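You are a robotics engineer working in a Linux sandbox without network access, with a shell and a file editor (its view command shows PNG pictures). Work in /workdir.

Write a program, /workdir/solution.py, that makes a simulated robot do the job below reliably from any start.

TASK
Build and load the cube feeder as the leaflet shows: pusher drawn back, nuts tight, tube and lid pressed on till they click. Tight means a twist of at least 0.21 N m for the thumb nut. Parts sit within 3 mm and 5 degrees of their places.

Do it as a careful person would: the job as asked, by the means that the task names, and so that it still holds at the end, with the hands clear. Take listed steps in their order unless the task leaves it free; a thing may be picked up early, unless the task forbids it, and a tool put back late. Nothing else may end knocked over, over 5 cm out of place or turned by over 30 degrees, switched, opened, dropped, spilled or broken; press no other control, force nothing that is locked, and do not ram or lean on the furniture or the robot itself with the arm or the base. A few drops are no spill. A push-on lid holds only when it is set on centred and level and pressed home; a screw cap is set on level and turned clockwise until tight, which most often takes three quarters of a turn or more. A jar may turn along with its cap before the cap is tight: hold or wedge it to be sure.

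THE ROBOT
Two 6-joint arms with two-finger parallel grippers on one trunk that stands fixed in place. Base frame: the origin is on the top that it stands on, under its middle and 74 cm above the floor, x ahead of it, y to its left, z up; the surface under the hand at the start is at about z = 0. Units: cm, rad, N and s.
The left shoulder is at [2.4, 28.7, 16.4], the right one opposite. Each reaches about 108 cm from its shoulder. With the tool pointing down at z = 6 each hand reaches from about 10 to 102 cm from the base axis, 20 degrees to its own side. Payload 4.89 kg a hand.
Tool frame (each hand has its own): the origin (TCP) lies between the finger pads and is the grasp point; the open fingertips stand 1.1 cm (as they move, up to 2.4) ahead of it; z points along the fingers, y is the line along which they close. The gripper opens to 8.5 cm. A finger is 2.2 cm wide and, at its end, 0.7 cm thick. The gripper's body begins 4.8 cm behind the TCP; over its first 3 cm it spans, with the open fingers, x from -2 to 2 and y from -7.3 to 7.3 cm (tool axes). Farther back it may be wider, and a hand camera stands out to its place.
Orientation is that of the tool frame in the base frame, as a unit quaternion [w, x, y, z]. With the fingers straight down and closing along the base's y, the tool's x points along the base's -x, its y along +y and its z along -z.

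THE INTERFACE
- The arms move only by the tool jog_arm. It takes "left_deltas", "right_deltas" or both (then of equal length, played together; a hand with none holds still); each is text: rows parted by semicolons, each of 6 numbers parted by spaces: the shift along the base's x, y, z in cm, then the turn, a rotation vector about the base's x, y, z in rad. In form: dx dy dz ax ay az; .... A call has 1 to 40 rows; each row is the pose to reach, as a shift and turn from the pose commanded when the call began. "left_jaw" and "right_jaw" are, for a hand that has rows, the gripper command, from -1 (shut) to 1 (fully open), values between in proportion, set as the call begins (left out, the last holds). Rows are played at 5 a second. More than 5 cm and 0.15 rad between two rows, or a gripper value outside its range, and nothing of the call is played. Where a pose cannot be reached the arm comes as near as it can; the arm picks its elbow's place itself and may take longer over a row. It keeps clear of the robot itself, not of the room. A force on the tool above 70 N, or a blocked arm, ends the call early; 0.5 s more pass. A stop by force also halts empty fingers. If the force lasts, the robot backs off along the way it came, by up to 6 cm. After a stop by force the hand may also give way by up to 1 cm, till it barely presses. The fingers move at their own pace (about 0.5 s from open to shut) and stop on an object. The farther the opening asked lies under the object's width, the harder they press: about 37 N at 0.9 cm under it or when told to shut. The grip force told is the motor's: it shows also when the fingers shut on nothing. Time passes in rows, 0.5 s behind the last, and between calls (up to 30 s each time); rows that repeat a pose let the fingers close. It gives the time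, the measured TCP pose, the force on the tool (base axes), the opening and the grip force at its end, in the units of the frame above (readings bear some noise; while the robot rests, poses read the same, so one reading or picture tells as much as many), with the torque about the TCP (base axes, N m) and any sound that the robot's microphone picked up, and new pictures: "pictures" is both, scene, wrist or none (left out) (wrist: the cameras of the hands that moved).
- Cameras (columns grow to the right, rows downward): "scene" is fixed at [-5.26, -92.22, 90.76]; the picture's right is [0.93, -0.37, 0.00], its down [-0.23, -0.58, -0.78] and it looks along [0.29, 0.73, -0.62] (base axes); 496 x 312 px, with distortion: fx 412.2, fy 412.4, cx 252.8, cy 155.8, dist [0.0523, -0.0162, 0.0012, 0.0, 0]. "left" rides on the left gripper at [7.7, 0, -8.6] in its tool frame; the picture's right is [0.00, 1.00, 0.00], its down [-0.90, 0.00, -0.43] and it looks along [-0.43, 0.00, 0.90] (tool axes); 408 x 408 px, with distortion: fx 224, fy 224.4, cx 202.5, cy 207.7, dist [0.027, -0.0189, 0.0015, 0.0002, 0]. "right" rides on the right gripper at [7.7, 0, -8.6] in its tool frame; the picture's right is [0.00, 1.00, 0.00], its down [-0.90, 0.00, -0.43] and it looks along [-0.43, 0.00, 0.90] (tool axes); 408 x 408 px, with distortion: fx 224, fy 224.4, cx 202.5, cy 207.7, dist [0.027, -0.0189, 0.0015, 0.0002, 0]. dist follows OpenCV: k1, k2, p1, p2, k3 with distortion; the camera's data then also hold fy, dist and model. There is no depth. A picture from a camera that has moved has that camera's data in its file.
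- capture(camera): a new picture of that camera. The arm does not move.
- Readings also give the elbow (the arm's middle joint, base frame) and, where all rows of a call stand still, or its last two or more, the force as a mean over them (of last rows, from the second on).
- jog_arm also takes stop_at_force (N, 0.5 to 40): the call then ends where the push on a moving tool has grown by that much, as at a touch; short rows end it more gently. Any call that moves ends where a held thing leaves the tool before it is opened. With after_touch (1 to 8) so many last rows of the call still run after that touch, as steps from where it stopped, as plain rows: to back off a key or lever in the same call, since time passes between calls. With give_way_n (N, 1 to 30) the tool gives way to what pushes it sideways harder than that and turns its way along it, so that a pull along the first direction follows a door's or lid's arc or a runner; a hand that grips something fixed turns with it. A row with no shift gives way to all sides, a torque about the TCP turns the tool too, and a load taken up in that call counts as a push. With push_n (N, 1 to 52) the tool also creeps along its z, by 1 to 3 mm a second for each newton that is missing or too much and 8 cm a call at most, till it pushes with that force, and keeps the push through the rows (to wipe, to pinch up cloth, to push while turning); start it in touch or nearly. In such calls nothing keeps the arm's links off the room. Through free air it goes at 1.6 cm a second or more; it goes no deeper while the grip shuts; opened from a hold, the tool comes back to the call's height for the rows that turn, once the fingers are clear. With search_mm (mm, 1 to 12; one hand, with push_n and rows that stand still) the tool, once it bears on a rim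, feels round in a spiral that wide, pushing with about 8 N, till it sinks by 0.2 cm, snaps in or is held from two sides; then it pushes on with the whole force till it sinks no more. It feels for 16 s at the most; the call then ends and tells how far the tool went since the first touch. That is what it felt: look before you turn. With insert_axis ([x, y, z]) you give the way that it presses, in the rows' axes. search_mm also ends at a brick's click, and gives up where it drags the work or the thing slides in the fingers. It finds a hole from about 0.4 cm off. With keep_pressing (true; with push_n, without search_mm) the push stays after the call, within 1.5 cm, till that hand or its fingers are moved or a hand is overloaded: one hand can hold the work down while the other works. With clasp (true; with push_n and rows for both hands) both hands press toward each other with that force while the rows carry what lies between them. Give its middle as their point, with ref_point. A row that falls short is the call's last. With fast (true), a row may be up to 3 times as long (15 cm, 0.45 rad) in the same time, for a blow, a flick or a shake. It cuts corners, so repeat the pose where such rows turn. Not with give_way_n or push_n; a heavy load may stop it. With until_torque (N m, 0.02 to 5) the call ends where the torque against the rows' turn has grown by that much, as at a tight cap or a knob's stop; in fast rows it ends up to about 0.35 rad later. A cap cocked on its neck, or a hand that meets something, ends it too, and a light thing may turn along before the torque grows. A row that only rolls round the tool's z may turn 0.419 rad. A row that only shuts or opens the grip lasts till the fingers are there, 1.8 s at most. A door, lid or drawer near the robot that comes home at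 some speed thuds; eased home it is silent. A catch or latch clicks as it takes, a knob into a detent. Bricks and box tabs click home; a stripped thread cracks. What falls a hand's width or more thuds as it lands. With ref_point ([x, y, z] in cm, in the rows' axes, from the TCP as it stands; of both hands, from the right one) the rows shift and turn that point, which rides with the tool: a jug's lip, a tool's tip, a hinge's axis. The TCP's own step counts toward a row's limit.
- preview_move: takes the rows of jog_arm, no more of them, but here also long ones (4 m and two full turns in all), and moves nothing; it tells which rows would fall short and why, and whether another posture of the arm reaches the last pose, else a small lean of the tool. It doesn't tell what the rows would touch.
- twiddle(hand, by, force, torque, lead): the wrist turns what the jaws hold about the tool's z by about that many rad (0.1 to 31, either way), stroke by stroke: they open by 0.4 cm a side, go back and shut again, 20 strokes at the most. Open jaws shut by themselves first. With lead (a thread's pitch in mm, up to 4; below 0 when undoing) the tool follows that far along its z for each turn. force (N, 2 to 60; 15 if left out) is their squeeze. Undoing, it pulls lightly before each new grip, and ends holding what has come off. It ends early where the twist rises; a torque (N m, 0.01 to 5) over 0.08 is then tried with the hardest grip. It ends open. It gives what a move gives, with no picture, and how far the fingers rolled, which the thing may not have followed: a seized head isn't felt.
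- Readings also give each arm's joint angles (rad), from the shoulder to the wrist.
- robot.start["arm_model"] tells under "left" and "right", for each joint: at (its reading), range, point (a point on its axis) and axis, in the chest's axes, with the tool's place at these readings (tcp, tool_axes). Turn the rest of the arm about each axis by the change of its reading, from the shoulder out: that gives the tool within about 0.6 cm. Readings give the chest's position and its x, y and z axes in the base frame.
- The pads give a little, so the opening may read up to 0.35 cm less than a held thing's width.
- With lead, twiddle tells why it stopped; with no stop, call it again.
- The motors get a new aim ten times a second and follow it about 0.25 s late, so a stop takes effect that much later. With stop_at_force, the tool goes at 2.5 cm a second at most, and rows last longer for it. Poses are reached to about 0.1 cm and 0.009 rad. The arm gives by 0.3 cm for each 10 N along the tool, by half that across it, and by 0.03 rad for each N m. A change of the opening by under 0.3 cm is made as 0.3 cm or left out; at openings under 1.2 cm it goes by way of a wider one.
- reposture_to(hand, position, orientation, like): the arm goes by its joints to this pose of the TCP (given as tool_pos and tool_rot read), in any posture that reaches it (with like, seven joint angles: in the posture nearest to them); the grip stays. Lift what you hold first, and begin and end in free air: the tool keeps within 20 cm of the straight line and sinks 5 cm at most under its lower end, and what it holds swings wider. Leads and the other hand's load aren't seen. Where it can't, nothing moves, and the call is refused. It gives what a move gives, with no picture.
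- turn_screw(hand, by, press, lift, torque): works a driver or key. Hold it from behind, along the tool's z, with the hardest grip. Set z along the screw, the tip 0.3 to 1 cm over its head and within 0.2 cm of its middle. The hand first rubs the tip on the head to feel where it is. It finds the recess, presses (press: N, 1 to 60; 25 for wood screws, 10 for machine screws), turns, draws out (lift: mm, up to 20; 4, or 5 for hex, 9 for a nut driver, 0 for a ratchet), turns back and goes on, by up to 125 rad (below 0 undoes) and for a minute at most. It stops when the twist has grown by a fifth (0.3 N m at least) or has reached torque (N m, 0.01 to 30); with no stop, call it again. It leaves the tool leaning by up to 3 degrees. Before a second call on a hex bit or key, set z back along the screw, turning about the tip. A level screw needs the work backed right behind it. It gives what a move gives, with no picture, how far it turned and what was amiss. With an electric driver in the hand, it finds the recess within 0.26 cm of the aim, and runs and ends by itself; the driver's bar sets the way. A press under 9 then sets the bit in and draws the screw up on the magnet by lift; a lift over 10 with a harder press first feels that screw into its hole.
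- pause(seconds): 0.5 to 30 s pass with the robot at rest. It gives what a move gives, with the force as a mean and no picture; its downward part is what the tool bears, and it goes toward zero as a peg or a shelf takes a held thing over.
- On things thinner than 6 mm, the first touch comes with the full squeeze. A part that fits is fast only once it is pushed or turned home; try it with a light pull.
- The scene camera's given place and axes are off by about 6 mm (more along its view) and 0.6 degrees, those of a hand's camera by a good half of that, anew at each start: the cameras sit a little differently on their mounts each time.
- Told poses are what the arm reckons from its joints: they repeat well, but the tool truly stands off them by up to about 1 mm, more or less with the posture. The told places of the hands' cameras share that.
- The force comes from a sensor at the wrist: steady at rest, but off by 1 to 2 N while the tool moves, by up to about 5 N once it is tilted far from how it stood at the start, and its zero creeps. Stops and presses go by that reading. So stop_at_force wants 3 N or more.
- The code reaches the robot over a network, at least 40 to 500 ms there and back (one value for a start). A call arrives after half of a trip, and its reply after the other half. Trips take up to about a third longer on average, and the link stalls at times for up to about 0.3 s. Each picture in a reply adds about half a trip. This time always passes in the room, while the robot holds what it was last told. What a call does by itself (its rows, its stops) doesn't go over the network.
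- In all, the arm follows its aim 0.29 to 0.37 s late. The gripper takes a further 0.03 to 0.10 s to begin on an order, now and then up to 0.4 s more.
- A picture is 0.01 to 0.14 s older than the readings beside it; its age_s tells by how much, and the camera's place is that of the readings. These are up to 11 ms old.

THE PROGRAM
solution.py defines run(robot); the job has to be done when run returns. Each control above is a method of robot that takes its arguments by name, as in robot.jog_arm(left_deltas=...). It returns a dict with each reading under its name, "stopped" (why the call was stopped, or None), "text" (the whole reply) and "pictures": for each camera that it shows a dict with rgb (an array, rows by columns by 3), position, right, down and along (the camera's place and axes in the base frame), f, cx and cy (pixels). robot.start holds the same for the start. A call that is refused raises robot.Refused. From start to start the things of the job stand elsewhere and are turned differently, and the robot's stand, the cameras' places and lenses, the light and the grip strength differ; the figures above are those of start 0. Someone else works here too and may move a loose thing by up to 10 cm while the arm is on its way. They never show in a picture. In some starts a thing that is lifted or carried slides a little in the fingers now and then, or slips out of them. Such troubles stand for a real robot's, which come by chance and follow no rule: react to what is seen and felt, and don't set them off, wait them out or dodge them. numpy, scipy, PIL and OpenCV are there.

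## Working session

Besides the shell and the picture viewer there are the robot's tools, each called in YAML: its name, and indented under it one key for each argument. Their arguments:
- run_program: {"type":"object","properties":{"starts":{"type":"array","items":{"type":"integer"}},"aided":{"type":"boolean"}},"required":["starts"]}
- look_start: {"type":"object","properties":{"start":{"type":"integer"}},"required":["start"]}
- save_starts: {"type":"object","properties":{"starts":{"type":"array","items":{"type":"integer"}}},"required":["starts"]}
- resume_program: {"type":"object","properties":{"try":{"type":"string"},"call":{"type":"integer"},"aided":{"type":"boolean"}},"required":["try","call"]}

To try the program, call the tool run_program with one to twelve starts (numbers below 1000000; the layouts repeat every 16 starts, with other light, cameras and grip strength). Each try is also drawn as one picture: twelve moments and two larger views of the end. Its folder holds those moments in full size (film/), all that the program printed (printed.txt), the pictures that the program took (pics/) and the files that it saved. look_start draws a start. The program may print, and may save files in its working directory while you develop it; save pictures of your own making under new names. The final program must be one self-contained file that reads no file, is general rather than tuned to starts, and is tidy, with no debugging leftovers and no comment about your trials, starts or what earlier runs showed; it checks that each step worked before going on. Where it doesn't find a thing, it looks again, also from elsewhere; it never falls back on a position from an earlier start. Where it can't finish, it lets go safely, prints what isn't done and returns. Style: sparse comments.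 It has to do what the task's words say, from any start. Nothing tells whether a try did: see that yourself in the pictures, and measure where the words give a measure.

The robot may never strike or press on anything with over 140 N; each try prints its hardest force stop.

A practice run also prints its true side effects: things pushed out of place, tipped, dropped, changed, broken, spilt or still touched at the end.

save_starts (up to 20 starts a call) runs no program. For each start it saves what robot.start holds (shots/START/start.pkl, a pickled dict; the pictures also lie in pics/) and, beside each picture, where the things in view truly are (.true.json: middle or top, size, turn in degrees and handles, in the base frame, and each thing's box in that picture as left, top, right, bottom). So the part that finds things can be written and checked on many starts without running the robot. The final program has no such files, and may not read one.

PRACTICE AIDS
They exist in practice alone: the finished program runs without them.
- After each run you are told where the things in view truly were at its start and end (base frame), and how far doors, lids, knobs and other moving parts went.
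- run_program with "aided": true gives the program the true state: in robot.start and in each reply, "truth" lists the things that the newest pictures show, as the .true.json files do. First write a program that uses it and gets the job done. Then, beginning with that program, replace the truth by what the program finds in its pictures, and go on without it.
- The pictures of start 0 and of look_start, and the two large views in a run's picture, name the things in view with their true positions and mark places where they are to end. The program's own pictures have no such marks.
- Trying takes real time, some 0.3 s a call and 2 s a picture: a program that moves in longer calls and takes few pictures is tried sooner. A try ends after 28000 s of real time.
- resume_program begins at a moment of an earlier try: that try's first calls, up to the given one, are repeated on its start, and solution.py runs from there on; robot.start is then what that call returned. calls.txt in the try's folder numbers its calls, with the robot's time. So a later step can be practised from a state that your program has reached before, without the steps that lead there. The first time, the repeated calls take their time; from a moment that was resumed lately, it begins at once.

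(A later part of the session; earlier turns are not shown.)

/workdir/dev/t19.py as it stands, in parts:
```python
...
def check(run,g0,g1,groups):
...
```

run_program:
  starts: [158,159,160,161,162,163,164,165,166,167,168,169]

```text
start 158: the program ran to its end; ended at 733 s after 364 calls; force stops 0; side effects: none; picture: runs/054_start158/film.png
truly, at the start (base frame, cm): feeder base middle [38.3, -0.9, 3.8], turned 141.0 degrees; pusher middle [40.3, 14.4, 3.7], turned -158.0 degrees; bridge plate middle [26.8, 21.6, 2.1], turned 82.0 degrees; test cube middle [43.2, -28.6, 2.5], turned 25.0 degrees; test cube middle [33.9, -16.1, 2.5], turned -84.0 degrees; test cube middle [27.8, -34.2, 1.3], turned 38.0 degrees; thumb nut middle [24.4, -1.0, 2.0], turned -168.0 degrees; thumb nut middle [23.8, 6.5, 2.0], turned -77.0 degrees; cube tube middle [41.7, -14.6, 4.5], turned -106.0 degrees; tube lid middle [25.5, -25.2, 2.5], turned -119.0 degrees; feeder leaflet middle [60.4, -6.1, 13.3], turned -88.0 degrees; blue plug middle [54.2, 32.7, 0.7], turned -15.0 degrees; blue plug middle [50.8, 32.7, 0.7], turned -176.0 degrees; green plug middle [47.2, 32.7, 0.7], turned -5.0 degrees; green plug middle [43.8, 32.7, 0.7], turned -64.0 degrees; blue lead middle [52.5, 44.5, 0.2]
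truly, at the end (base frame, cm): feeder base middle [38.2, -0.8, 3.8], turned 141.0 degrees; pusher middle [41.2, -3.3, 4.7], turned 141.0 degrees; bridge plate middle [37.3, 0.0, 5.8], turned 141.0 degrees; test cube middle [37.3, 0.0, 3.5], turned -39.0 degrees; test cube middle [37.3, 0.1, 6.0], turned -131.0 degrees; thumb nut middle [34.7, -3.2, 6.4], turned 157.0 degrees; thumb nut middle [39.8, 3.1, 6.4], turned -114.0 degrees; cube tube middle [37.3, 0.0, 9.0], turned -130.0 degrees; white lead middle [38.5, 44.4, 0.2]; green lead middle [45.5, 44.4, 0.2]; red lead middle [31.5, 44.5, 0.2]; white plug middle [40.2, 32.7, 0.7], turned -5.0 degrees; green plug middle [43.8, 32.7, 0.7], turned -64.0 degrees; green t-shirt middle [34.0, -59.3, 2.5], its own corners (two of the hem, then the upper outer ends) [[37.8, -60.8, 0.2], [33.7, -55.9, 3.9], [31.8, -48.6, 1.8], [39.2, -69.8, 0.1]], the middle of its top edge [22.1, -54.0, 0.5], 23% lying open; green plug middle [47.2, 32.7, 0.7], turned -5.0 degrees; blue lead middle [52.5, 44.5, 0.2]
Setback: the pusher is not where it was.
Setback: the red cube lies askew before the pusher.
The feeder is built and loaded.

start 159: the program ran to its end; ended at 732 s after 377 calls; force stops 0; side effects: none; picture: runs/054_start159/film.png
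truly, at the start (base frame, cm): feeder base middle [37.0, -4.3, 3.8], turned -90.0 degrees; pusher middle [46.5, 14.6, 3.7], turned -26.0 degrees; bridge plate middle [28.7, 16.7, 2.1], turned -169.0 degrees; test cube middle [26.6, -29.2, 2.5], turned -24.0 degrees; test cube middle [45.6, -22.9, 2.5], turned 54.0 degrees; test cube middle [42.2, -30.5, 2.5], turned 40.0 degrees; thumb nut middle [25.2, 0.6, 2.0], turned 56.0 degrees; thumb nut middle [46.4, 7.0, 2.0], turned 44.0 degrees; cube tube middle [47.0, -2.5, 4.5], turned 71.0 degrees; tube lid middle [34.7, -33.5, 2.1], turned 0.0 degrees; feeder leaflet middle [62.9, -9.6, 13.3], turned -92.0 degrees; blue plug middle [54.2, 32.7, 0.7], turned -15.0 degrees; blue plug middle [50.8, 32.7, 0.7], turned -176.0 degrees; green plug middle [47.2, 32.7, 0.7], turned -5.0 degrees; green plug middle [43.8, 32.7, 0.7], turned -64.0 degrees; white plug middle [40.2, 32.7, 0.7], turned -5.0 degrees
truly, at the end (base frame, cm): feeder base middle [36.9, -4.3, 3.8], turned -91.0 degrees; pusher middle [36.9, -0.4, 4.7], turned -91.0 degrees; bridge plate middle [36.9, -5.4, 5.8], turned -90.0 degrees; test cube middle [36.9, -5.4, 3.5], turned -1.0 degrees; test cube middle [36.9, -5.4, 5.9], turned 91.0 degrees; test cube middle [36.7, -5.3, 8.4], turned 0.0 degrees; thumb nut middle [40.9, -5.5, 6.4], turned 12.0 degrees; thumb nut middle [32.9, -5.4, 6.4], turned -76.0 degrees; cube tube middle [36.9, -5.4, 9.0], turned 90.0 degrees; tube lid middle [36.9, -5.4, 12.8], turned 0.0 degrees; white lead middle [38.5, 44.4, 0.2]; green lead middle [45.5, 44.4, 0.2]; red lead middle [31.5, 44.5, 0.2]; white plug middle [40.2, 32.7, 0.7], turned -5.0 degrees; white plug middle [36.8, 32.7, 0.7], turned -64.0 degrees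; green plug middle [43.8, 32.7, 0.7], turned -64.0 degrees
Setback: the bridge has moved.
Setback: the red cube lies askew before the pusher.
The feeder is built and loaded.

start 160: the program ran to its end; ended at 652 s after 342 calls; force stops 0; side effects: none; picture: runs/054_start160/film.png
truly, at the start (base frame, cm): feeder base middle [37.6, -0.9, 3.8], turned -92.0 degrees; pusher middle [35.8, 15.8, 3.7], turned 96.0 degrees; bridge plate middle [26.9, 4.2, 2.1], turned -175.0 degrees; test cube middle [53.2, -26.0, 1.3], turned 178.0 degrees; test cube middle [45.4, -21.3, 2.5], turned 41.0 degrees; test cube middle [24.8, -16.1, 2.5], turned 78.0 degrees; thumb nut middle [27.5, 15.7, 2.0], turned -2.0 degrees; thumb nut middle [26.8, 22.3, 2.0], turned 45.0 degrees; cube tube middle [48.9, -3.5, 4.5], turned -125.0 degrees; tube lid middle [30.5, -26.4, 2.5], turned -29.0 degrees; feeder leaflet middle [63.1, 2.7, 13.3], turned -90.0 degrees; blue plug middle [54.2, 37.7, 0.7], turned -15.0 degrees; blue plug middle [50.8, 37.7, 0.7], turned -176.0 degrees; green plug middle [47.2, 37.7, 0.7], turned -5.0 degrees; green plug middle [43.8, 37.7, 0.7], turned -64.0 degrees; white plug middle [40.2, 37.7, 0.7], turned -5.0 degrees
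truly, at the end (base frame, cm): feeder base middle [37.4, -0.8, 3.8], turned -93.0 degrees; pusher middle [37.7, 3.0, 4.7], turned -93.0 degrees; bridge plate middle [37.4, -2.0, 5.8], turned -93.0 degrees; test cube middle [37.6, -2.0, 3.5], turned -153.0 degrees; test cube middle [37.5, -2.1, 6.0], turned -2.0 degrees; test cube middle [37.4, -1.9, 8.4], turned 87.0 degrees; thumb nut middle [33.4, -1.8, 6.4], turned -54.0 degrees; thumb nut middle [41.4, -2.3, 6.4], turned 10.0 degrees; cube tube middle [37.4, -2.0, 9.0], turned -92.0 degrees; tube lid middle [37.4, -2.0, 12.8], turned -2.0 degrees; green t-shirt middle [34.0, -54.3, 2.5], its own corners (two of the hem, then the upper outer ends) [[37.8, -55.8, 0.2], [33.7, -50.9, 3.9], [31.8, -43.6, 1.8], [39.2, -64.8, 0.1]], the middle of its top edge [22.1, -49.0, 0.5], 23% lying open; white plug middle [40.2, 37.7, 0.7], turned -5.0 degrees; white plug middle [36.8, 37.7, 0.7], turned -64.0 degrees; green plug middle [43.8, 37.7, 0.7], turned -64.0 degrees; white lead middle [38.5, 49.4, 0.2]; red plug middle [33.2, 37.7, 0.7], turned -4.0 degrees
The feeder is built and loaded.

start 161: the program ran to its end; ended at 788 s after 400 calls; force stops 0; side effects: none; picture: runs/054_start161/film.png
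truly, at the start (base frame, cm): feeder base middle [37.0, -10.0, 3.8], turned -90.0 degrees; pusher middle [28.8, 9.8, 3.7], turned 129.0 degrees; bridge plate middle [29.8, 20.3, 1.8], turned 139.0 degrees; test cube middle [30.4, -22.2, 2.5], turned -120.0 degrees; test cube middle [44.0, -21.6, 2.5], turned 99.0 degrees; test cube middle [32.6, -28.6, 2.5], turned -6.0 degrees; thumb nut middle [24.7, -3.0, 2.0], turned -82.0 degrees; thumb nut middle [45.7, -7.7, 2.0], turned 11.0 degrees; cube tube middle [47.4, -15.7, 4.5], turned 27.0 degrees; tube lid middle [51.1, -36.3, 2.1], turned 14.0 degrees; feeder leaflet middle [63.0, -10.0, 13.3], turned -90.0 degrees; blue plug middle [54.2, 27.7, 0.7], turned -15.0 degrees; blue plug middle [50.8, 27.7, 0.7], turned -176.0 degrees; green plug middle [47.2, 27.7, 0.7], turned -5.0 degrees; green plug middle [43.8, 27.7, 0.7], turned -64.0 degrees; white plug middle [40.2, 27.7, 0.7], turned -5.0 degrees
truly, at the end (base frame, cm): feeder base middle [37.0, -9.9, 3.8], turned -90.0 degrees; pusher middle [37.0, -6.1, 4.7], turned -90.0 degrees; bridge plate middle [37.0, -11.1, 5.8], turned 90.0 degrees; test cube middle [36.8, -11.1, 3.5], turned 180.0 degrees; test cube middle [36.9, -11.1, 6.0], turned -1.0 degrees; test cube middle [37.0, -11.0, 8.4], turned -2.0 degrees; thumb nut middle [33.0, -11.1, 6.4], turned -137.0 degrees; thumb nut middle [41.0, -11.1, 6.4], turned -46.0 degrees; cube tube middle [37.0, -11.1, 9.0], turned 0.0 degrees; tube lid middle [37.0, -11.1, 12.8], turned 0.0 degrees; white lead middle [38.5, 39.4, 0.2]; green lead middle [45.5, 39.4, 0.2]; red lead middle [31.5, 39.5, 0.2]; blue lead middle [52.5, 39.5, 0.2]; white plug middle [40.2, 27.7, 0.7], turned -5.0 degrees; white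 plug middle [36.8, 27.7, 0.7], turned -64.0 degrees
Setback: the tube has moved.
Setback: the red cube lies askew before the pusher.
The feeder is built and loaded.

start 162: the program ran to its end; ended at 670 s after 345 calls; force stops 0; side effects: none; picture: runs/054_start162/film.png
truly, at the start (base frame, cm): feeder base middle [28.7, -5.6, 3.8], turned 26.0 degrees; pusher middle [44.4, 22.1, 3.7], turned -37.0 degrees; bridge plate middle [26.4, 18.2, 2.1], turned 23.0 degrees; test cube middle [47.9, -30.5, 2.5], turned -106.0 degrees; test cube middle [38.4, -20.5, 2.5], turned -61.0 degrees; test cube middle [40.7, -28.7, 2.5], turned 106.0 degrees; thumb nut middle [40.7, 15.1, 2.0], turned -73.0 degrees; thumb nut middle [34.8, 12.5, 2.0], turned -64.0 degrees; cube tube middle [46.8, -8.3, 4.5], turned -3.0 degrees; tube lid middle [23.5, -19.5, 2.2], turned 138.0 degrees; feeder leaflet middle [63.0, -5.0, 13.3], turned -90.0 degrees; blue plug middle [54.2, 32.7, 0.7], turned -15.0 degrees; blue plug middle [50.8, 32.7, 0.7], turned -176.0 degrees; green plug middle [47.2, 32.7, 0.7], turned -5.0 degrees; green plug middle [43.7, 32.7, 0.7], turned -64.0 degrees; white plug middle [40.2, 32.7, 0.7], turned -5.0 degrees
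truly, at the end (base frame, cm): feeder base middle [28.7, -5.7, 3.8], turned 27.0 degrees; pusher middle [25.3, -7.5, 4.7], turned 27.0 degrees; bridge plate middle [29.8, -5.2, 5.8], turned 26.0 degrees; test cube middle [29.9, -5.1, 3.5], turned -63.0 degrees; test cube middle [29.8, -5.0, 5.9], turned -65.0 degrees; test cube middle [29.8, -5.2, 8.4], turned 114.0 degrees; thumb nut middle [31.6, -8.7, 6.4], turned -141.0 degrees; thumb nut middle [28.0, -1.6, 6.4], turned -137.0 degrees; cube tube middle [29.8, -5.2, 9.0], turned 26.0 degrees; tube lid middle [29.8, -5.2, 12.8], turned -154.0 degrees; white lead middle [38.5, 44.5, 0.2]; green lead middle [45.5, 44.5, 0.2]; red lead middle [31.5, 44.5, 0.2]; white plug middle [40.2, 32.7, 0.7], turned -5.0 degrees; white plug middle [36.7, 32.7, 0.7], turned -64.0 degrees; green plug middle [43.7, 32.7, 0.7], turned -64.0 degrees
Setback: the first nut has moved.
The feeder is built and loaded.

start 163: the program ran to its end; ended at 965 s after 490 calls; force stops 0; side effects: none; picture: runs/054_start163/film.png
truly, at the start (base frame, cm): feeder base middle [42.0, 2.5, 3.8], turned 178.0 degrees; pusher middle [28.4, 2.4, 3.7], turned 87.0 degrees; bridge plate middle [24.0, 22.7, 1.7], turned -40.0 degrees; test cube middle [40.3, -35.8, 1.3], turned 17.0 degrees; test cube middle [51.9, -22.1, 1.3], turned 83.0 degrees; test cube middle [30.4, -32.9, 2.5], turned -43.0 degrees; thumb nut middle [38.5, 14.7, 2.0], turned -72.0 degrees; thumb nut middle [43.9, 24.2, 1.0], turned -16.0 degrees; cube tube middle [34.4, -23.4, 4.5], turned 126.0 degrees; tube lid middle [23.1, -29.1, 2.3], turned -110.0 degrees; blue plug middle [54.2, 32.7, 0.7], turned -15.0 degrees; blue plug middle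 [50.8, 32.7, 0.7], turned -176.0 degrees; green plug middle [47.2, 32.7, 0.7], turned -5.0 degrees; feeder leaflet middle [63.0, -5.0, 13.3], turned -90.0 degrees; blue lead middle [52.5, 44.5, 0.2]; green plug middle [43.8, 32.7, 0.7], turned -64.0 degrees
truly, at the end (base frame, cm): feeder base middle [42.0, 2.6, 3.8], turned 178.0 degrees; pusher middle [45.9, 2.4, 4.7], turned 178.0 degrees; bridge plate middle [40.8, 2.6, 5.8], turned -2.0 degrees; test cube middle [41.0, 2.6, 3.5], turned 88.0 degrees; test cube middle [40.9, 2.6, 6.0], turned 88.0 degrees; test cube middle [40.8, 2.6, 8.4], turned 88.0 degrees; thumb nut middle [40.7, -1.4, 6.4], turned -44.0 degrees; thumb nut middle [41.0, 6.6, 6.4], turned -47.0 degrees; cube tube middle [40.8, 2.6, 9.0], turned 88.0 degrees; tube lid middle [40.8, 2.6, 12.8], turned -92.0 degrees; white lead middle [38.5, 44.4, 0.2]; green lead middle [45.5, 44.4, 0.2]; red lead middle [31.5, 44.5, 0.2]; white plug middle [40.2, 32.7, 0.7], turned -5.0 degrees; white plug middle [36.8, 32.7, 0.7], turned -64.0 degrees; green plug middle [43.8, 32.7, 0.7], turned -64.0 degrees
Setback: the tube is not where it was.
Setback: the red cube had shifted toward the outlet.
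The feeder is built and loaded.

start 164: the program ran to its end; ended at 856 s after 395 calls; force stops 0; side effects: none; picture: runs/054_start164/film.png
truly, at the start (base frame, cm): feeder base middle [37.0, -5.0, 3.8], turned -90.0 degrees; pusher middle [45.5, 13.5, 3.7], turned -26.0 degrees; bridge plate middle [23.6, 18.6, 2.0], turned -80.0 degrees; test cube middle [21.3, -30.6, 1.3], turned 90.0 degrees; test cube middle [45.4, -24.8, 2.5], turned -40.0 degrees; test cube middle [26.3, -9.1, 2.5], turned 137.0 degrees; thumb nut middle [24.7, 5.9, 2.0], turned 166.0 degrees; thumb nut middle [33.7, 23.8, 1.3], turned 4.0 degrees; cube tube middle [49.1, -6.9, 4.5], turned -69.0 degrees; tube lid middle [50.8, -32.6, 2.1], turned -151.0 degrees; feeder leaflet middle [63.3, -6.4, 13.3], turned -91.0 degrees; blue plug middle [54.2, 32.7, 0.7], turned -15.0 degrees; blue plug middle [50.8, 32.7, 0.7], turned -176.0 degrees; green plug middle [47.2, 32.7, 0.7], turned -5.0 degrees; green plug middle [43.8, 32.7, 0.7], turned -64.0 degrees; white plug middle [40.2, 32.7, 0.7], turned -5.0 degrees
truly, at the end (base frame, cm): feeder base middle [36.9, -4.8, 3.8], turned -91.0 degrees; pusher middle [37.0, -0.9, 4.7], turned -91.0 degrees; bridge plate middle [36.9, -6.0, 5.8], turned -91.0 degrees; test cube middle [36.9, -5.9, 3.5], turned 90.0 degrees; test cube middle [37.0, -6.1, 6.0], turned -1.0 degrees; test cube middle [37.0, -6.1, 8.4], turned 87.0 degrees; thumb nut middle [40.9, -6.0, 6.4], turned 103.0 degrees; thumb nut middle [32.9, -5.9, 6.4], turned -47.0 degrees; cube tube middle [36.9, -6.0, 9.0], turned -91.0 degrees; tube lid middle [36.9, -6.0, 12.8], turned 179.0 degrees; white lead middle [38.5, 44.4, 0.2];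 green lead middle [45.5, 44.4, 0.2]; red lead middle [31.5, 44.5, 0.2]; white plug middle [40.2, 32.7, 0.7], turned -5.0 degrees; white plug middle [36.8, 32.7, 0.7], turned -64.0 degrees; green plug middle [43.8, 32.7, 0.7], turned -64.0 degrees
Setback: the pusher is not where it was.
Setback: the left arm was stopped: stopped in row 9 (left hand): the held thing left the tool; the commanded pose is now the measured one.
The feeder is built and loaded.

start 165: the program ran to its end; ended at 776 s after 387 calls; force stops 0; side effects: none; picture: runs/054_start165/film.png
truly, at the start (base frame, cm): feeder base middle [37.0, -15.0, 3.8], turned -90.0 degrees; pusher middle [39.6, 7.2, 3.7], turned -127.0 degrees; bridge plate middle [30.2, 16.1, 0.9], turned 96.0 degrees; test cube middle [31.9, -42.8, 2.5], turned -92.0 degrees; test cube middle [48.2, -11.5, 2.5], turned -63.0 degrees; test cube middle [44.0, -42.1, 2.5], turned 25.0 degrees; thumb nut middle [25.9, -4.8, 2.0], turned 16.0 degrees; thumb nut middle [22.2, 7.2, 1.5], turned 94.0 degrees; cube tube middle [46.8, -2.8, 4.5], turned -85.0 degrees; tube lid middle [50.1, -42.0, 2.2], turned 100.0 degrees; blue plug middle [54.2, 22.7, 0.7], turned -15.0 degrees; feeder leaflet middle [63.0, -14.2, 13.3], turned -91.0 degrees; blue plug middle [50.8, 22.7, 0.7], turned -176.0 degrees; green plug middle [47.2, 22.7, 0.7], turned -5.0 degrees; green plug middle [43.7, 22.7, 0.7], turned -64.0 degrees; blue lead middle [52.5, 34.5, 0.2]
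truly, at the end (base frame, cm): feeder base middle [37.0, -14.8, 3.8], turned -90.0 degrees; pusher middle [37.0, -11.0, 4.7], turned -89.0 degrees; bridge plate middle [37.0, -16.1, 5.8], turned 90.0 degrees; test cube middle [37.1, -16.1, 3.5], turned -90.0 degrees; test cube middle [37.0, -16.0, 6.0], turned 89.0 degrees; test cube middle [36.9, -16.1, 8.4], turned 0.0 degrees; thumb nut middle [41.0, -16.0, 6.4], turned -49.0 degrees; thumb nut middle [33.0, -16.0, 6.4], turned 106.0 degrees; cube tube middle [37.0, -16.1, 9.0], turned -90.0 degrees; tube lid middle [37.0, -16.1, 12.8], turned 90.0 degrees; white lead middle [38.5, 34.5, 0.2]; green lead middle [45.5, 34.5, 0.2]; red lead middle [31.5, 34.5, 0.2]; white plug middle [40.2, 22.7, 0.7], turned -5.0 degrees; white plug middle [36.7, 22.7, 0.7], turned -64.0 degrees; green plug middle [43.7, 22.7, 0.7], turned -64.0 degrees
Setback: the red cube had shifted toward the outlet.
Setback: the lid is not where it was.
The feeder is built and loaded.

start 166: the program ran to its end; ended at 760 s after 393 calls; force stops 0; side effects: none; picture: runs/054_start166/film.png
truly, at the start (base frame, cm): feeder base middle [32.9, 1.0, 3.8], turned 5.0 degrees; pusher middle [33.7, 28.5, 3.3], turned 94.0 degrees; bridge plate middle [23.9, 23.3, 2.1], turned 99.0 degrees; test cube middle [28.9, -28.3, 2.5], turned -95.0 degrees; test cube middle [44.7, -20.8, 2.5], turned -63.0 degrees; test cube middle [27.8, -22.2, 2.5], turned -162.0 degrees; thumb nut middle [34.6, 11.1, 2.0], turned -107.0 degrees; thumb nut middle [18.3, 4.0, 1.4], turned -103.0 degrees; cube tube middle [29.5, -10.4, 4.5], turned -91.0 degrees; tube lid middle [21.2, -12.2, 2.5], turned -19.0 degrees; blue plug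 middle [49.2, 37.7, 0.7], turned -15.0 degrees; feeder leaflet middle [58.0, 0.0, 13.3], turned -90.0 degrees; blue plug middle [45.8, 37.7, 0.7], turned -176.0 degrees; green plug middle [42.2, 37.7, 0.7], turned -5.0 degrees; blue lead middle [47.5, 49.5, 0.2]; green plug middle [38.8, 37.7, 0.7], turned -64.0 degrees
truly, at the end (base frame, cm): feeder base middle [32.9, 1.1, 3.8], turned 5.0 degrees; pusher middle [29.1, 0.8, 4.7], turned 6.0 degrees; bridge plate middle [34.1, 1.1, 5.8], turned 5.0 degrees; test cube middle [34.2, 1.2, 5.9], turned -82.0 degrees; test cube middle [34.2, 1.1, 8.4], turned -177.0 degrees; thumb nut middle [33.8, 5.2, 6.4], turned 113.0 degrees; thumb nut middle [34.5, -2.8, 6.4], turned -101.0 degrees; cube tube middle [34.1, 1.1, 9.0], turned -84.0 degrees; tube lid middle [34.1, 1.1, 12.8], turned 6.0 degrees; green plug middle [38.8, 37.7, 0.7], turned -64.0 degrees; green plug middle [42.2, 37.7, 0.7], turned -5.0 degrees; green lead middle [40.5, 49.4, 0.2]; white plug middle [35.2, 37.7, 0.7], turned -5.0 degrees; blue plug middle [45.8, 37.7, 0.7], turned -176.0 degrees; white lead middle [33.5, 49.4, 0.2]; white plug middle [31.8, 37.7, 0.7], turned -64.0 degrees
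The feeder is built and loaded.

start 167: the program ran to its end; ended at 918 s after 455 calls; force stops 0; side effects: none; picture: runs/054_start167/film.png
truly, at the start (base frame, cm): feeder base middle [42.4, -5.4, 3.8], turned -5.0 degrees; pusher middle [42.4, 21.8, 3.7], turned 83.0 degrees; bridge plate middle [23.5, 1.5, 2.0], turned 175.0 degrees; test cube middle [22.1, -30.2, 1.3], turned -3.0 degrees; test cube middle [34.8, -22.6, 2.5], turned 73.0 degrees; test cube middle [28.3, -11.6, 2.5], turned -170.0 degrees; thumb nut middle [27.7, 25.5, 0.8], turned 50.0 degrees; thumb nut middle [36.2, 26.4, 0.8], turned -37.0 degrees; cube tube middle [47.2, -17.4, 4.5], turned -42.0 degrees; tube lid middle [43.7, -31.8, 2.5], turned -146.0 degrees; feeder leaflet middle [62.7, -5.4, 13.3], turned -90.0 degrees; blue plug middle [54.2, 32.7, 0.7], turned -15.0 degrees; blue plug middle [50.8, 32.7, 0.7], turned -176.0 degrees; green plug middle [47.2, 32.7, 0.7], turned -5.0 degrees; green plug middle [43.8, 32.7, 0.7], turned -64.0 degrees; white plug middle [40.2, 32.7, 0.7], turned -5.0 degrees
truly, at the end (base frame, cm): feeder base middle [42.4, -5.4, 3.8], turned -5.0 degrees; pusher middle [38.5, -5.1, 4.7], turned -5.0 degrees; bridge plate middle [43.5, -5.5, 5.8], turned 175.0 degrees; test cube middle [43.6, -5.6, 3.5], turned -4.0 degrees; test cube middle [43.4, -5.4, 6.0], turned 85.0 degrees; test cube middle [43.5, -5.6, 8.4], turned 172.0 degrees; thumb nut middle [43.2, -9.5, 6.4], turned 103.0 degrees; thumb nut middle [43.9, -1.5, 6.4], turned 139.0 degrees; cube tube middle [43.5, -5.5, 9.0], turned -5.0 degrees; tube lid middle [43.5, -5.5, 12.8], turned 175.0 degrees; white lead middle [38.5, 44.4, 0.2]; green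 lead middle [45.5, 44.4, 0.2]; red lead middle [31.5, 44.5, 0.2]; white plug middle [40.2, 32.7, 0.7], turned -5.0 degrees; white plug middle [36.8, 32.7, 0.7], turned -64.0 degrees; green plug middle [43.8, 32.7, 0.7], turned -64.0 degrees
Setback: the left arm was stopped: stopped in row 6 (left hand): the held thing left the tool; the commanded pose is now the measured one.
Setback: the left arm was stopped: stopped in row 27 (left hand): the held thing left the tool; the commanded pose is now the measured one.
Setback: the left arm was stopped: stopped in row 8 (left hand): the held thing left the tool; the commanded pose is now the measured one.
Setback: the red cube lies askew before the pusher.
The feeder is built and loaded.

start 168: the program ran to its end; ended at 807 s after 395 calls; force stops 0; side effects: none; picture: runs/054_start168/film.png
truly, at the start (base frame, cm): feeder base middle [33.5, 0.4, 3.8], turned -19.0 degrees; pusher middle [32.9, 32.8, 1.4], turned 161.0 degrees; bridge plate middle [45.8, 26.3, 2.1], turned 68.0 degrees; test cube middle [36.5, -26.7, 2.5], turned -135.0 degrees; test cube middle [34.0, -14.5, 2.5], turned -98.0 degrees; test cube middle [49.6, -26.7, 2.5], turned 72.0 degrees; thumb nut middle [23.1, 21.7, 1.3], turned -74.0 degrees; thumb nut middle [45.2, 16.5, 2.0], turned 75.0 degrees; cube tube middle [49.2, -8.2, 4.5], turned -175.0 degrees; tube lid middle [23.2, -21.8, 2.3], turned -59.0 degrees; feeder leaflet middle [63.3, 1.2, 13.3], turned -91.0 degrees; blue plug middle [54.2, 37.7, 0.7], turned -15.0 degrees; blue plug middle [50.8, 37.7, 0.7], turned -176.0 degrees; green plug middle [47.2, 37.7, 0.7], turned -5.0 degrees; blue lead middle [52.5, 49.5, 0.2]; green plug middle [43.8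, 37.7, 0.7], turned -64.0 degrees
truly, at the end (base frame, cm): feeder base middle [33.4, 0.4, 3.8], turned -19.0 degrees; pusher middle [29.8, 1.6, 4.7], turned -19.0 degrees; bridge plate middle [34.5, 0.0, 5.8], turned 161.0 degrees; test cube middle [34.5, 0.0, 3.5], turned 158.0 degrees; test cube middle [34.6, -0.1, 5.9], turned -107.0 degrees; test cube middle [34.4, -0.1, 8.4], turned 70.0 degrees; thumb nut middle [33.3, -3.8, 6.4], turned -126.0 degrees; thumb nut middle [35.8, 3.8, 6.4], turned 27.0 degrees; cube tube middle [34.5, 0.0, 9.0], turned 161.0 degrees; tube lid middle [34.5, 0.0, 12.8], turned -109.0 degrees; green t-shirt middle [34.0, -54.3, 2.5], its own corners (two of the hem, then the upper outer ends) [[37.8, -55.8, 0.2], [33.7, -50.9, 3.9], [31.8, -43.6, 1.8], [39.2, -64.8, 0.1]], the middle of its top edge [22.1, -49.0, 0.5], 23% lying open; white plug middle [40.2, 37.7, 0.7], turned -4.0 degrees; white plug middle [36.8, 37.7, 0.7], turned -167.0 degrees; green plug middle [43.8, 37.7, 0.7], turned -64.0 degrees; white lead middle [38.5, 49.5, 0.2]; red plug middle [33.2, 37.7, 0.7], turned -4.0 degrees
Setback: the pusher has slid in the fingers.
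The feeder is built and loaded.

start 169: the program ran to its end; ended at 710 s after 343 calls; force stops 0; side effects: none; picture: runs/054_start169/film.png
truly, at the start (base frame, cm): feeder base middle [37.0, -5.0, 3.8], turned -90.0 degrees; pusher middle [37.7, 25.9, 3.2], turned 83.0 degrees; bridge plate middle [35.5, 11.0, 2.1], turned 148.0 degrees; test cube middle [48.4, -27.2, 2.5], turned 175.0 degrees; test cube middle [36.4, -22.4, 2.5], turned 88.0 degrees; test cube middle [28.8, -27.8, 2.5], turned -169.0 degrees; thumb nut middle [27.8, -4.1, 2.0], turned -48.0 degrees; thumb nut middle [45.1, 14.4, 2.0], turned -131.0 degrees; cube tube middle [47.9, -18.7, 4.5], turned -8.0 degrees; tube lid middle [22.6, -12.5, 2.1], turned -180.0 degrees; feeder leaflet middle [62.5, -5.6, 13.3], turned -92.0 degrees; blue plug middle [54.2, 32.7, 0.7], turned -15.0 degrees; blue plug middle [50.8, 32.7, 0.7], turned -176.0 degrees; green plug middle [47.2, 32.7, 0.7], turned -5.0 degrees; green plug middle [43.7, 32.7, 0.7], turned -64.0 degrees; feeder kit board middle [37.0, -5.0, 0.6], turned -90.0 degrees
truly, at the end (base frame, cm): feeder base middle [37.0, -4.8, 3.8], turned -90.0 degrees; pusher middle [37.0, -0.9, 4.7], turned -90.0 degrees; bridge plate middle [36.9, -6.0, 5.8], turned 90.0 degrees; test cube middle [36.9, -6.0, 3.5], turned -180.0 degrees; test cube middle [37.0, -5.9, 6.0], turned 93.0 degrees; test cube middle [36.9, -6.0, 8.4], turned -178.0 degrees; thumb nut middle [33.0, -6.0, 6.4], turned -108.0 degrees; thumb nut middle [41.0, -6.0, 6.4], turned 161.0 degrees; cube tube middle [36.9, -6.0, 9.0], turned 0.0 degrees; tube lid middle [36.9, -6.0, 12.8], turned 180.0 degrees; white lead middle [38.5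, 44.5, 0.2]; green lead middle [45.5, 44.5, 0.2]; white plug middle [40.2, 32.7, 0.7], turned -5.0 degrees; green plug middle [43.7, 32.7, 0.7], turned -64.0 degrees; green t-shirt middle [34.0, -59.3, 2.5], its own corners (two of the hem, then the upper outer ends) [[37.8, -60.8, 0.2], [33.8, -55.9, 3.9], [31.8, -48.6, 1.8], [39.2, -69.8, 0.1]], the middle of its top edge [22.1, -54.0, 0.5], 23% lying open; green plug middle [47.2, 32.7, 0.7], turned -5.0 degrees
The feeder is built and loaded.
```

View /workdir/runs/054_start158/film.png

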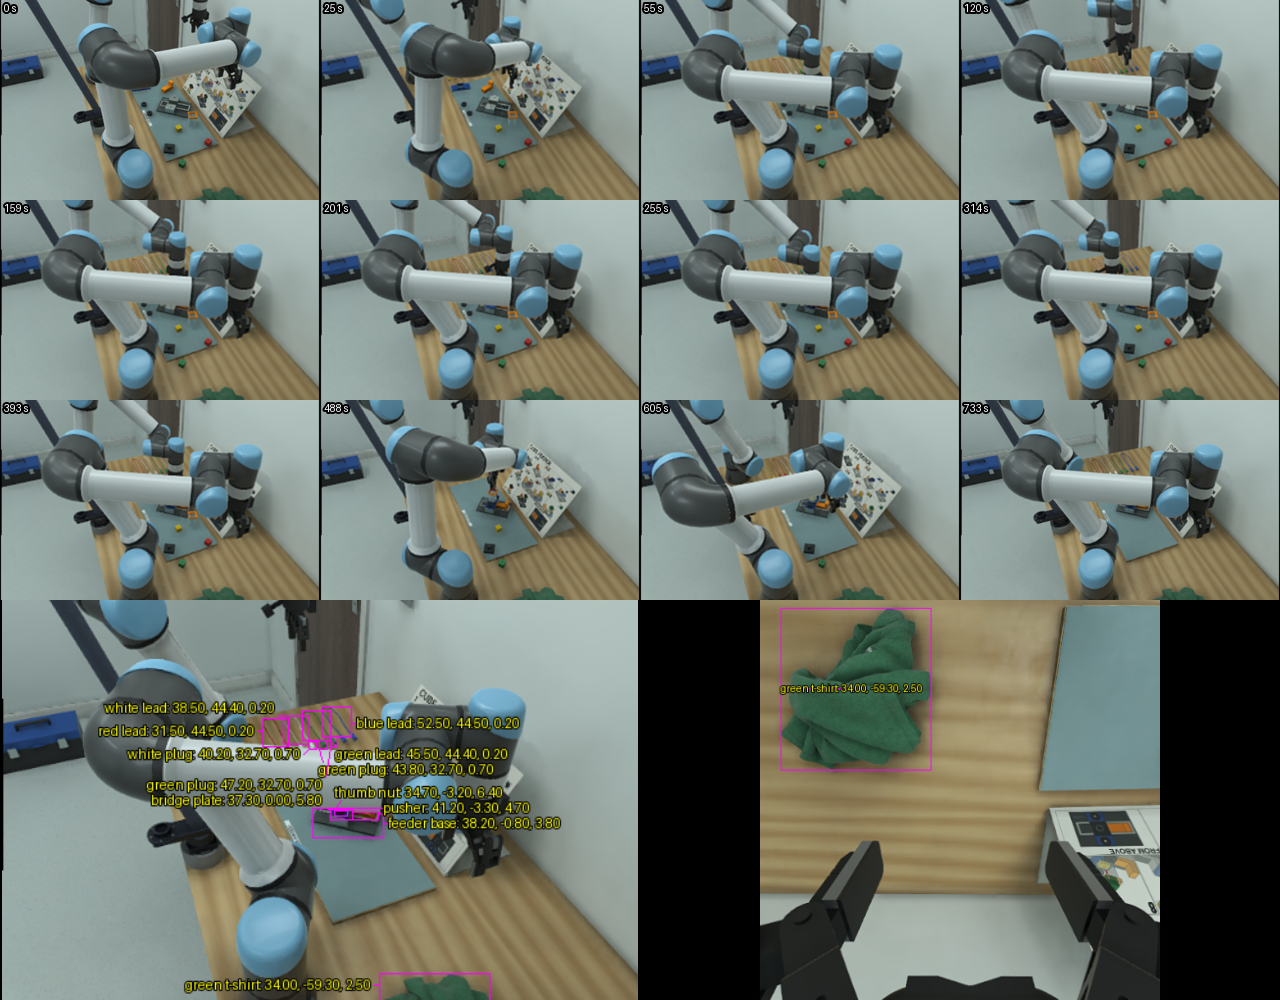

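```bash
cd /workdir/dev && cat > last.py <<'E'
import glob,numpy as np,cv2,sys
n=int(sys.argv[1]); rows=[]; S=1400//n
for run in sys.argv[2:]:
    fs=[f for f in sorted(glob.glob(f'/workdir/runs/{run}/pics/*.png')) if 'scene' not in f][-n:]
    ims=[]
    for f in fs:
        im=cv2.resize(cv2.imread(f),(S,S),interpolation=cv2.INTER_AREA); cv2.putText(im,run[-3:]+' '+f.split('/')[-1][:5],(3,14),0,0.5,(0,0,255),1); ims.append(im)
    rows.append(np.hstack(ims))
cv2.imwrite('/workdir/m.png',np.vstack(rows))
E
python3 last.py 4 054_start158 054_start160 054_start166; for s in 158 160 166; do ls ../runs/054_start$s/pics | grep png | tail -42 | sed 's/.png//' | tr '\n' ' '; echo; done
```

```text
252_right 259_right 267_right 269_right 271_right 273_right 275_right 278_right 285_right 294_right 296_right 299_right 303_left 305_left 307_left 309_left 321_left 323_left 325_left 327_left 329_left 333_right 335_right 337_right 339_right 346_right 352_right 354_right 356_right 362_right 370_right 372_right 375_right 377_right 379_right 381_right 383_right 390_right 400_right 402_right 404_right 406_right 
227_left 231_right 233_right 235_right 237_right 243_right 255_right 257_right 259_right 261_right 263_right 266_right 268_right 270_right 278_right 288_right 290_right 292_right 294_right 296_right 299_right 305_right 315_right 317_right 320_right 322_right 324_right 326_right 328_right 334_right 348_right 350_right 352_right 354_right 356_right 358_right 361_right 368_right 376_right 378_right 380_right 382_right 
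292_left 296_right 298_right 300_right 302_right 308_right 317_right 319_right 321_right 323_right 325_right 327_right 329_right 331_right 338_right 349_right 351_right 353_right 356_right 358_right 360_right 366_right 374_right 376_right 379_right 381_right 383_right 385_right 387_right 393_right 402_right 404_right 406_right 408_right 410_right 412_right 414_right 421_right 431_right 433_right 435_right 437_right 
```

View /workdir/m.png

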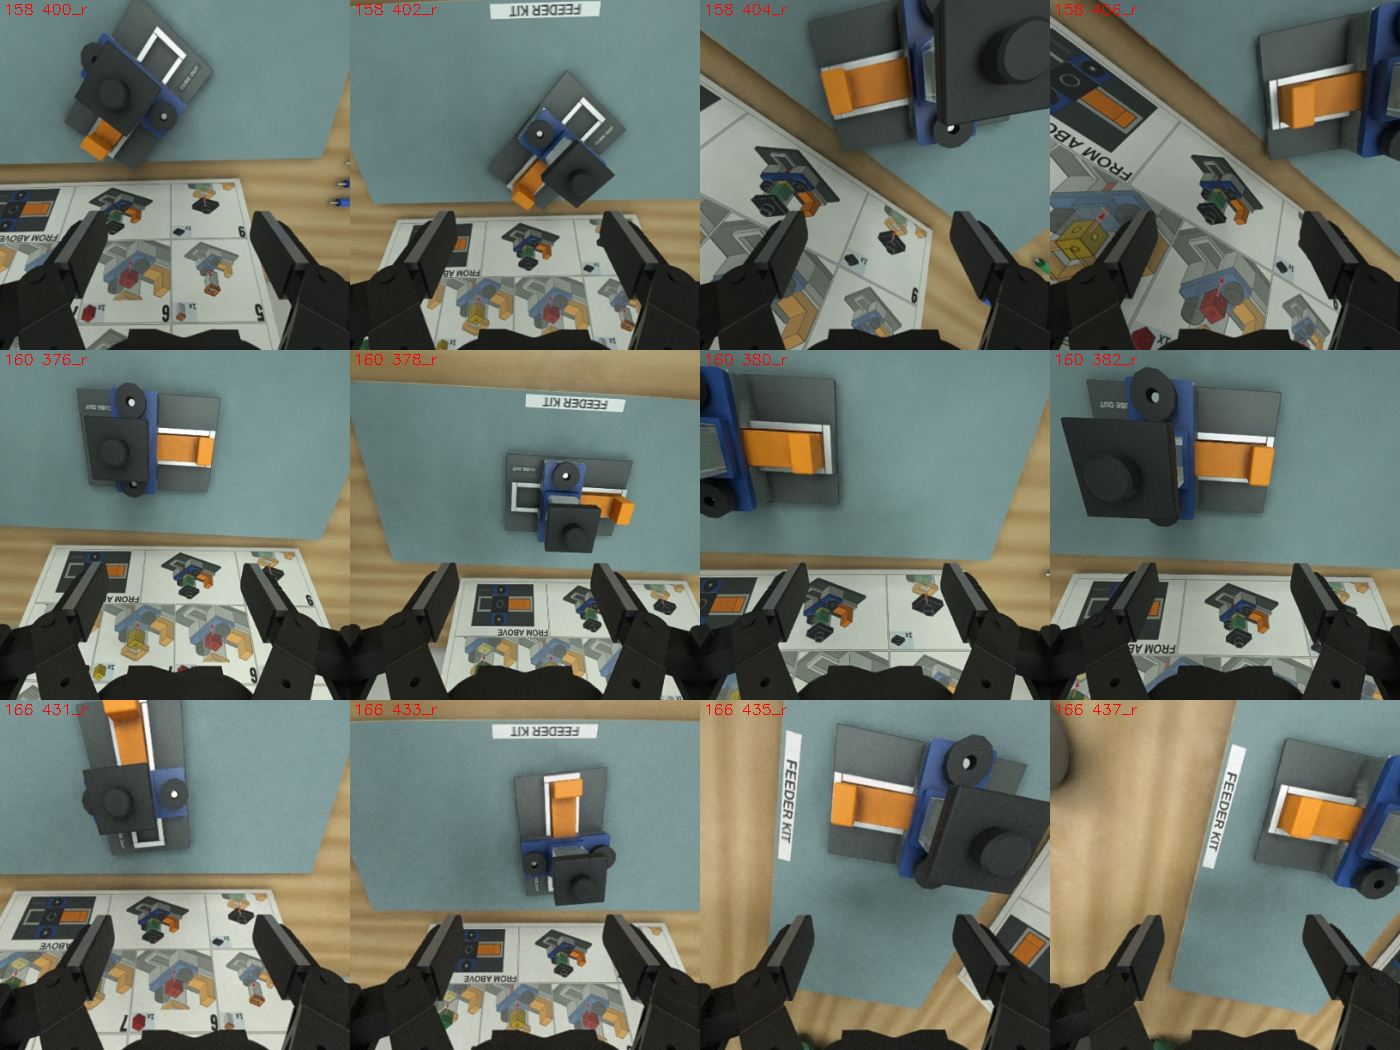

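```bash
cd /workdir/dev && cat > t22.py <<'E'
from t19 import *
check('054_start160',(37.6,-0.9,-92),(37.4,-0.8,-93),[('right',(288,290)),('right',(320,)),('right',(352,))])
import shutil; shutil.copy('/workdir/m.png','/workdir/m1.png')
check('054_start166',(32.9,1.0,5),(32.9,1.1,5),[('right',(349,351)),('right',(379,)),('right',(406,))])
a,b=cv2.imread('/workdir/m1.png'),cv2.imread('/workdir/m.png'); cv2.imwrite('/workdir/m.png',np.vstack([a,b]))
E
python3 t22.py
```

```text
cal [0.82, 0.77, 0.72, 0.79, 0.75] [37.54 -0.93  1.2 ] [  0.07  -0.03 -92.52] 0.07015162483387938
cal [0.8, 0.8, 0.74, 0.73, 0.76] [37.57 -0.91  1.2 ] [ -0.02   0.03 -92.3 ] 0.03332675830772719
(288, 290) [37.44 -0.82  1.2 ] -92.9 0.84
misfit 2.36 [-0.09  0.12] 1.2
(320,) [37.45 -0.77  1.2 ] -92.9 0.79
foot -0.08 0.5 18.0
(np.float64(-0.08126590333486805), np.float64(0.008510319025892832))
(352,) [37.43 -0.77  1.2 ] -92.9 0.77
foot -0.05 0.5 18.0
(np.float64(-0.05412495082930459), np.float64(0.008554538875295304))
cal [0.79, 0.72, 0.8, 0.74, 0.78] [32.98  1.02  1.2 ] [0.   0.1  4.95] 0.09756095512180298
cal [0.79, 0.72, 0.77, 0.79, 0.79] [32.84  1.07  1.2 ] [0.06 0.06 5.34] 0.08464083855893313
(349, 351) [32.82  1.1   1.2 ] 5.5 0.79
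misfit 2.15 [-0.07 -0.18] -2.4
(379,) [32.81  1.06  1.2 ] 5.6 0.82
foot -0.08 -1.4 27.0
(np.float64(-0.07549990528508183), np.float64(-0.025109622039293112))
(406,) [32.81  1.04  1.2 ] 5.6 0.81
foot -0.08 -1.4 27.0
(np.float64(-0.07616761063274533), np.float64(-0.024021599637834786))
```

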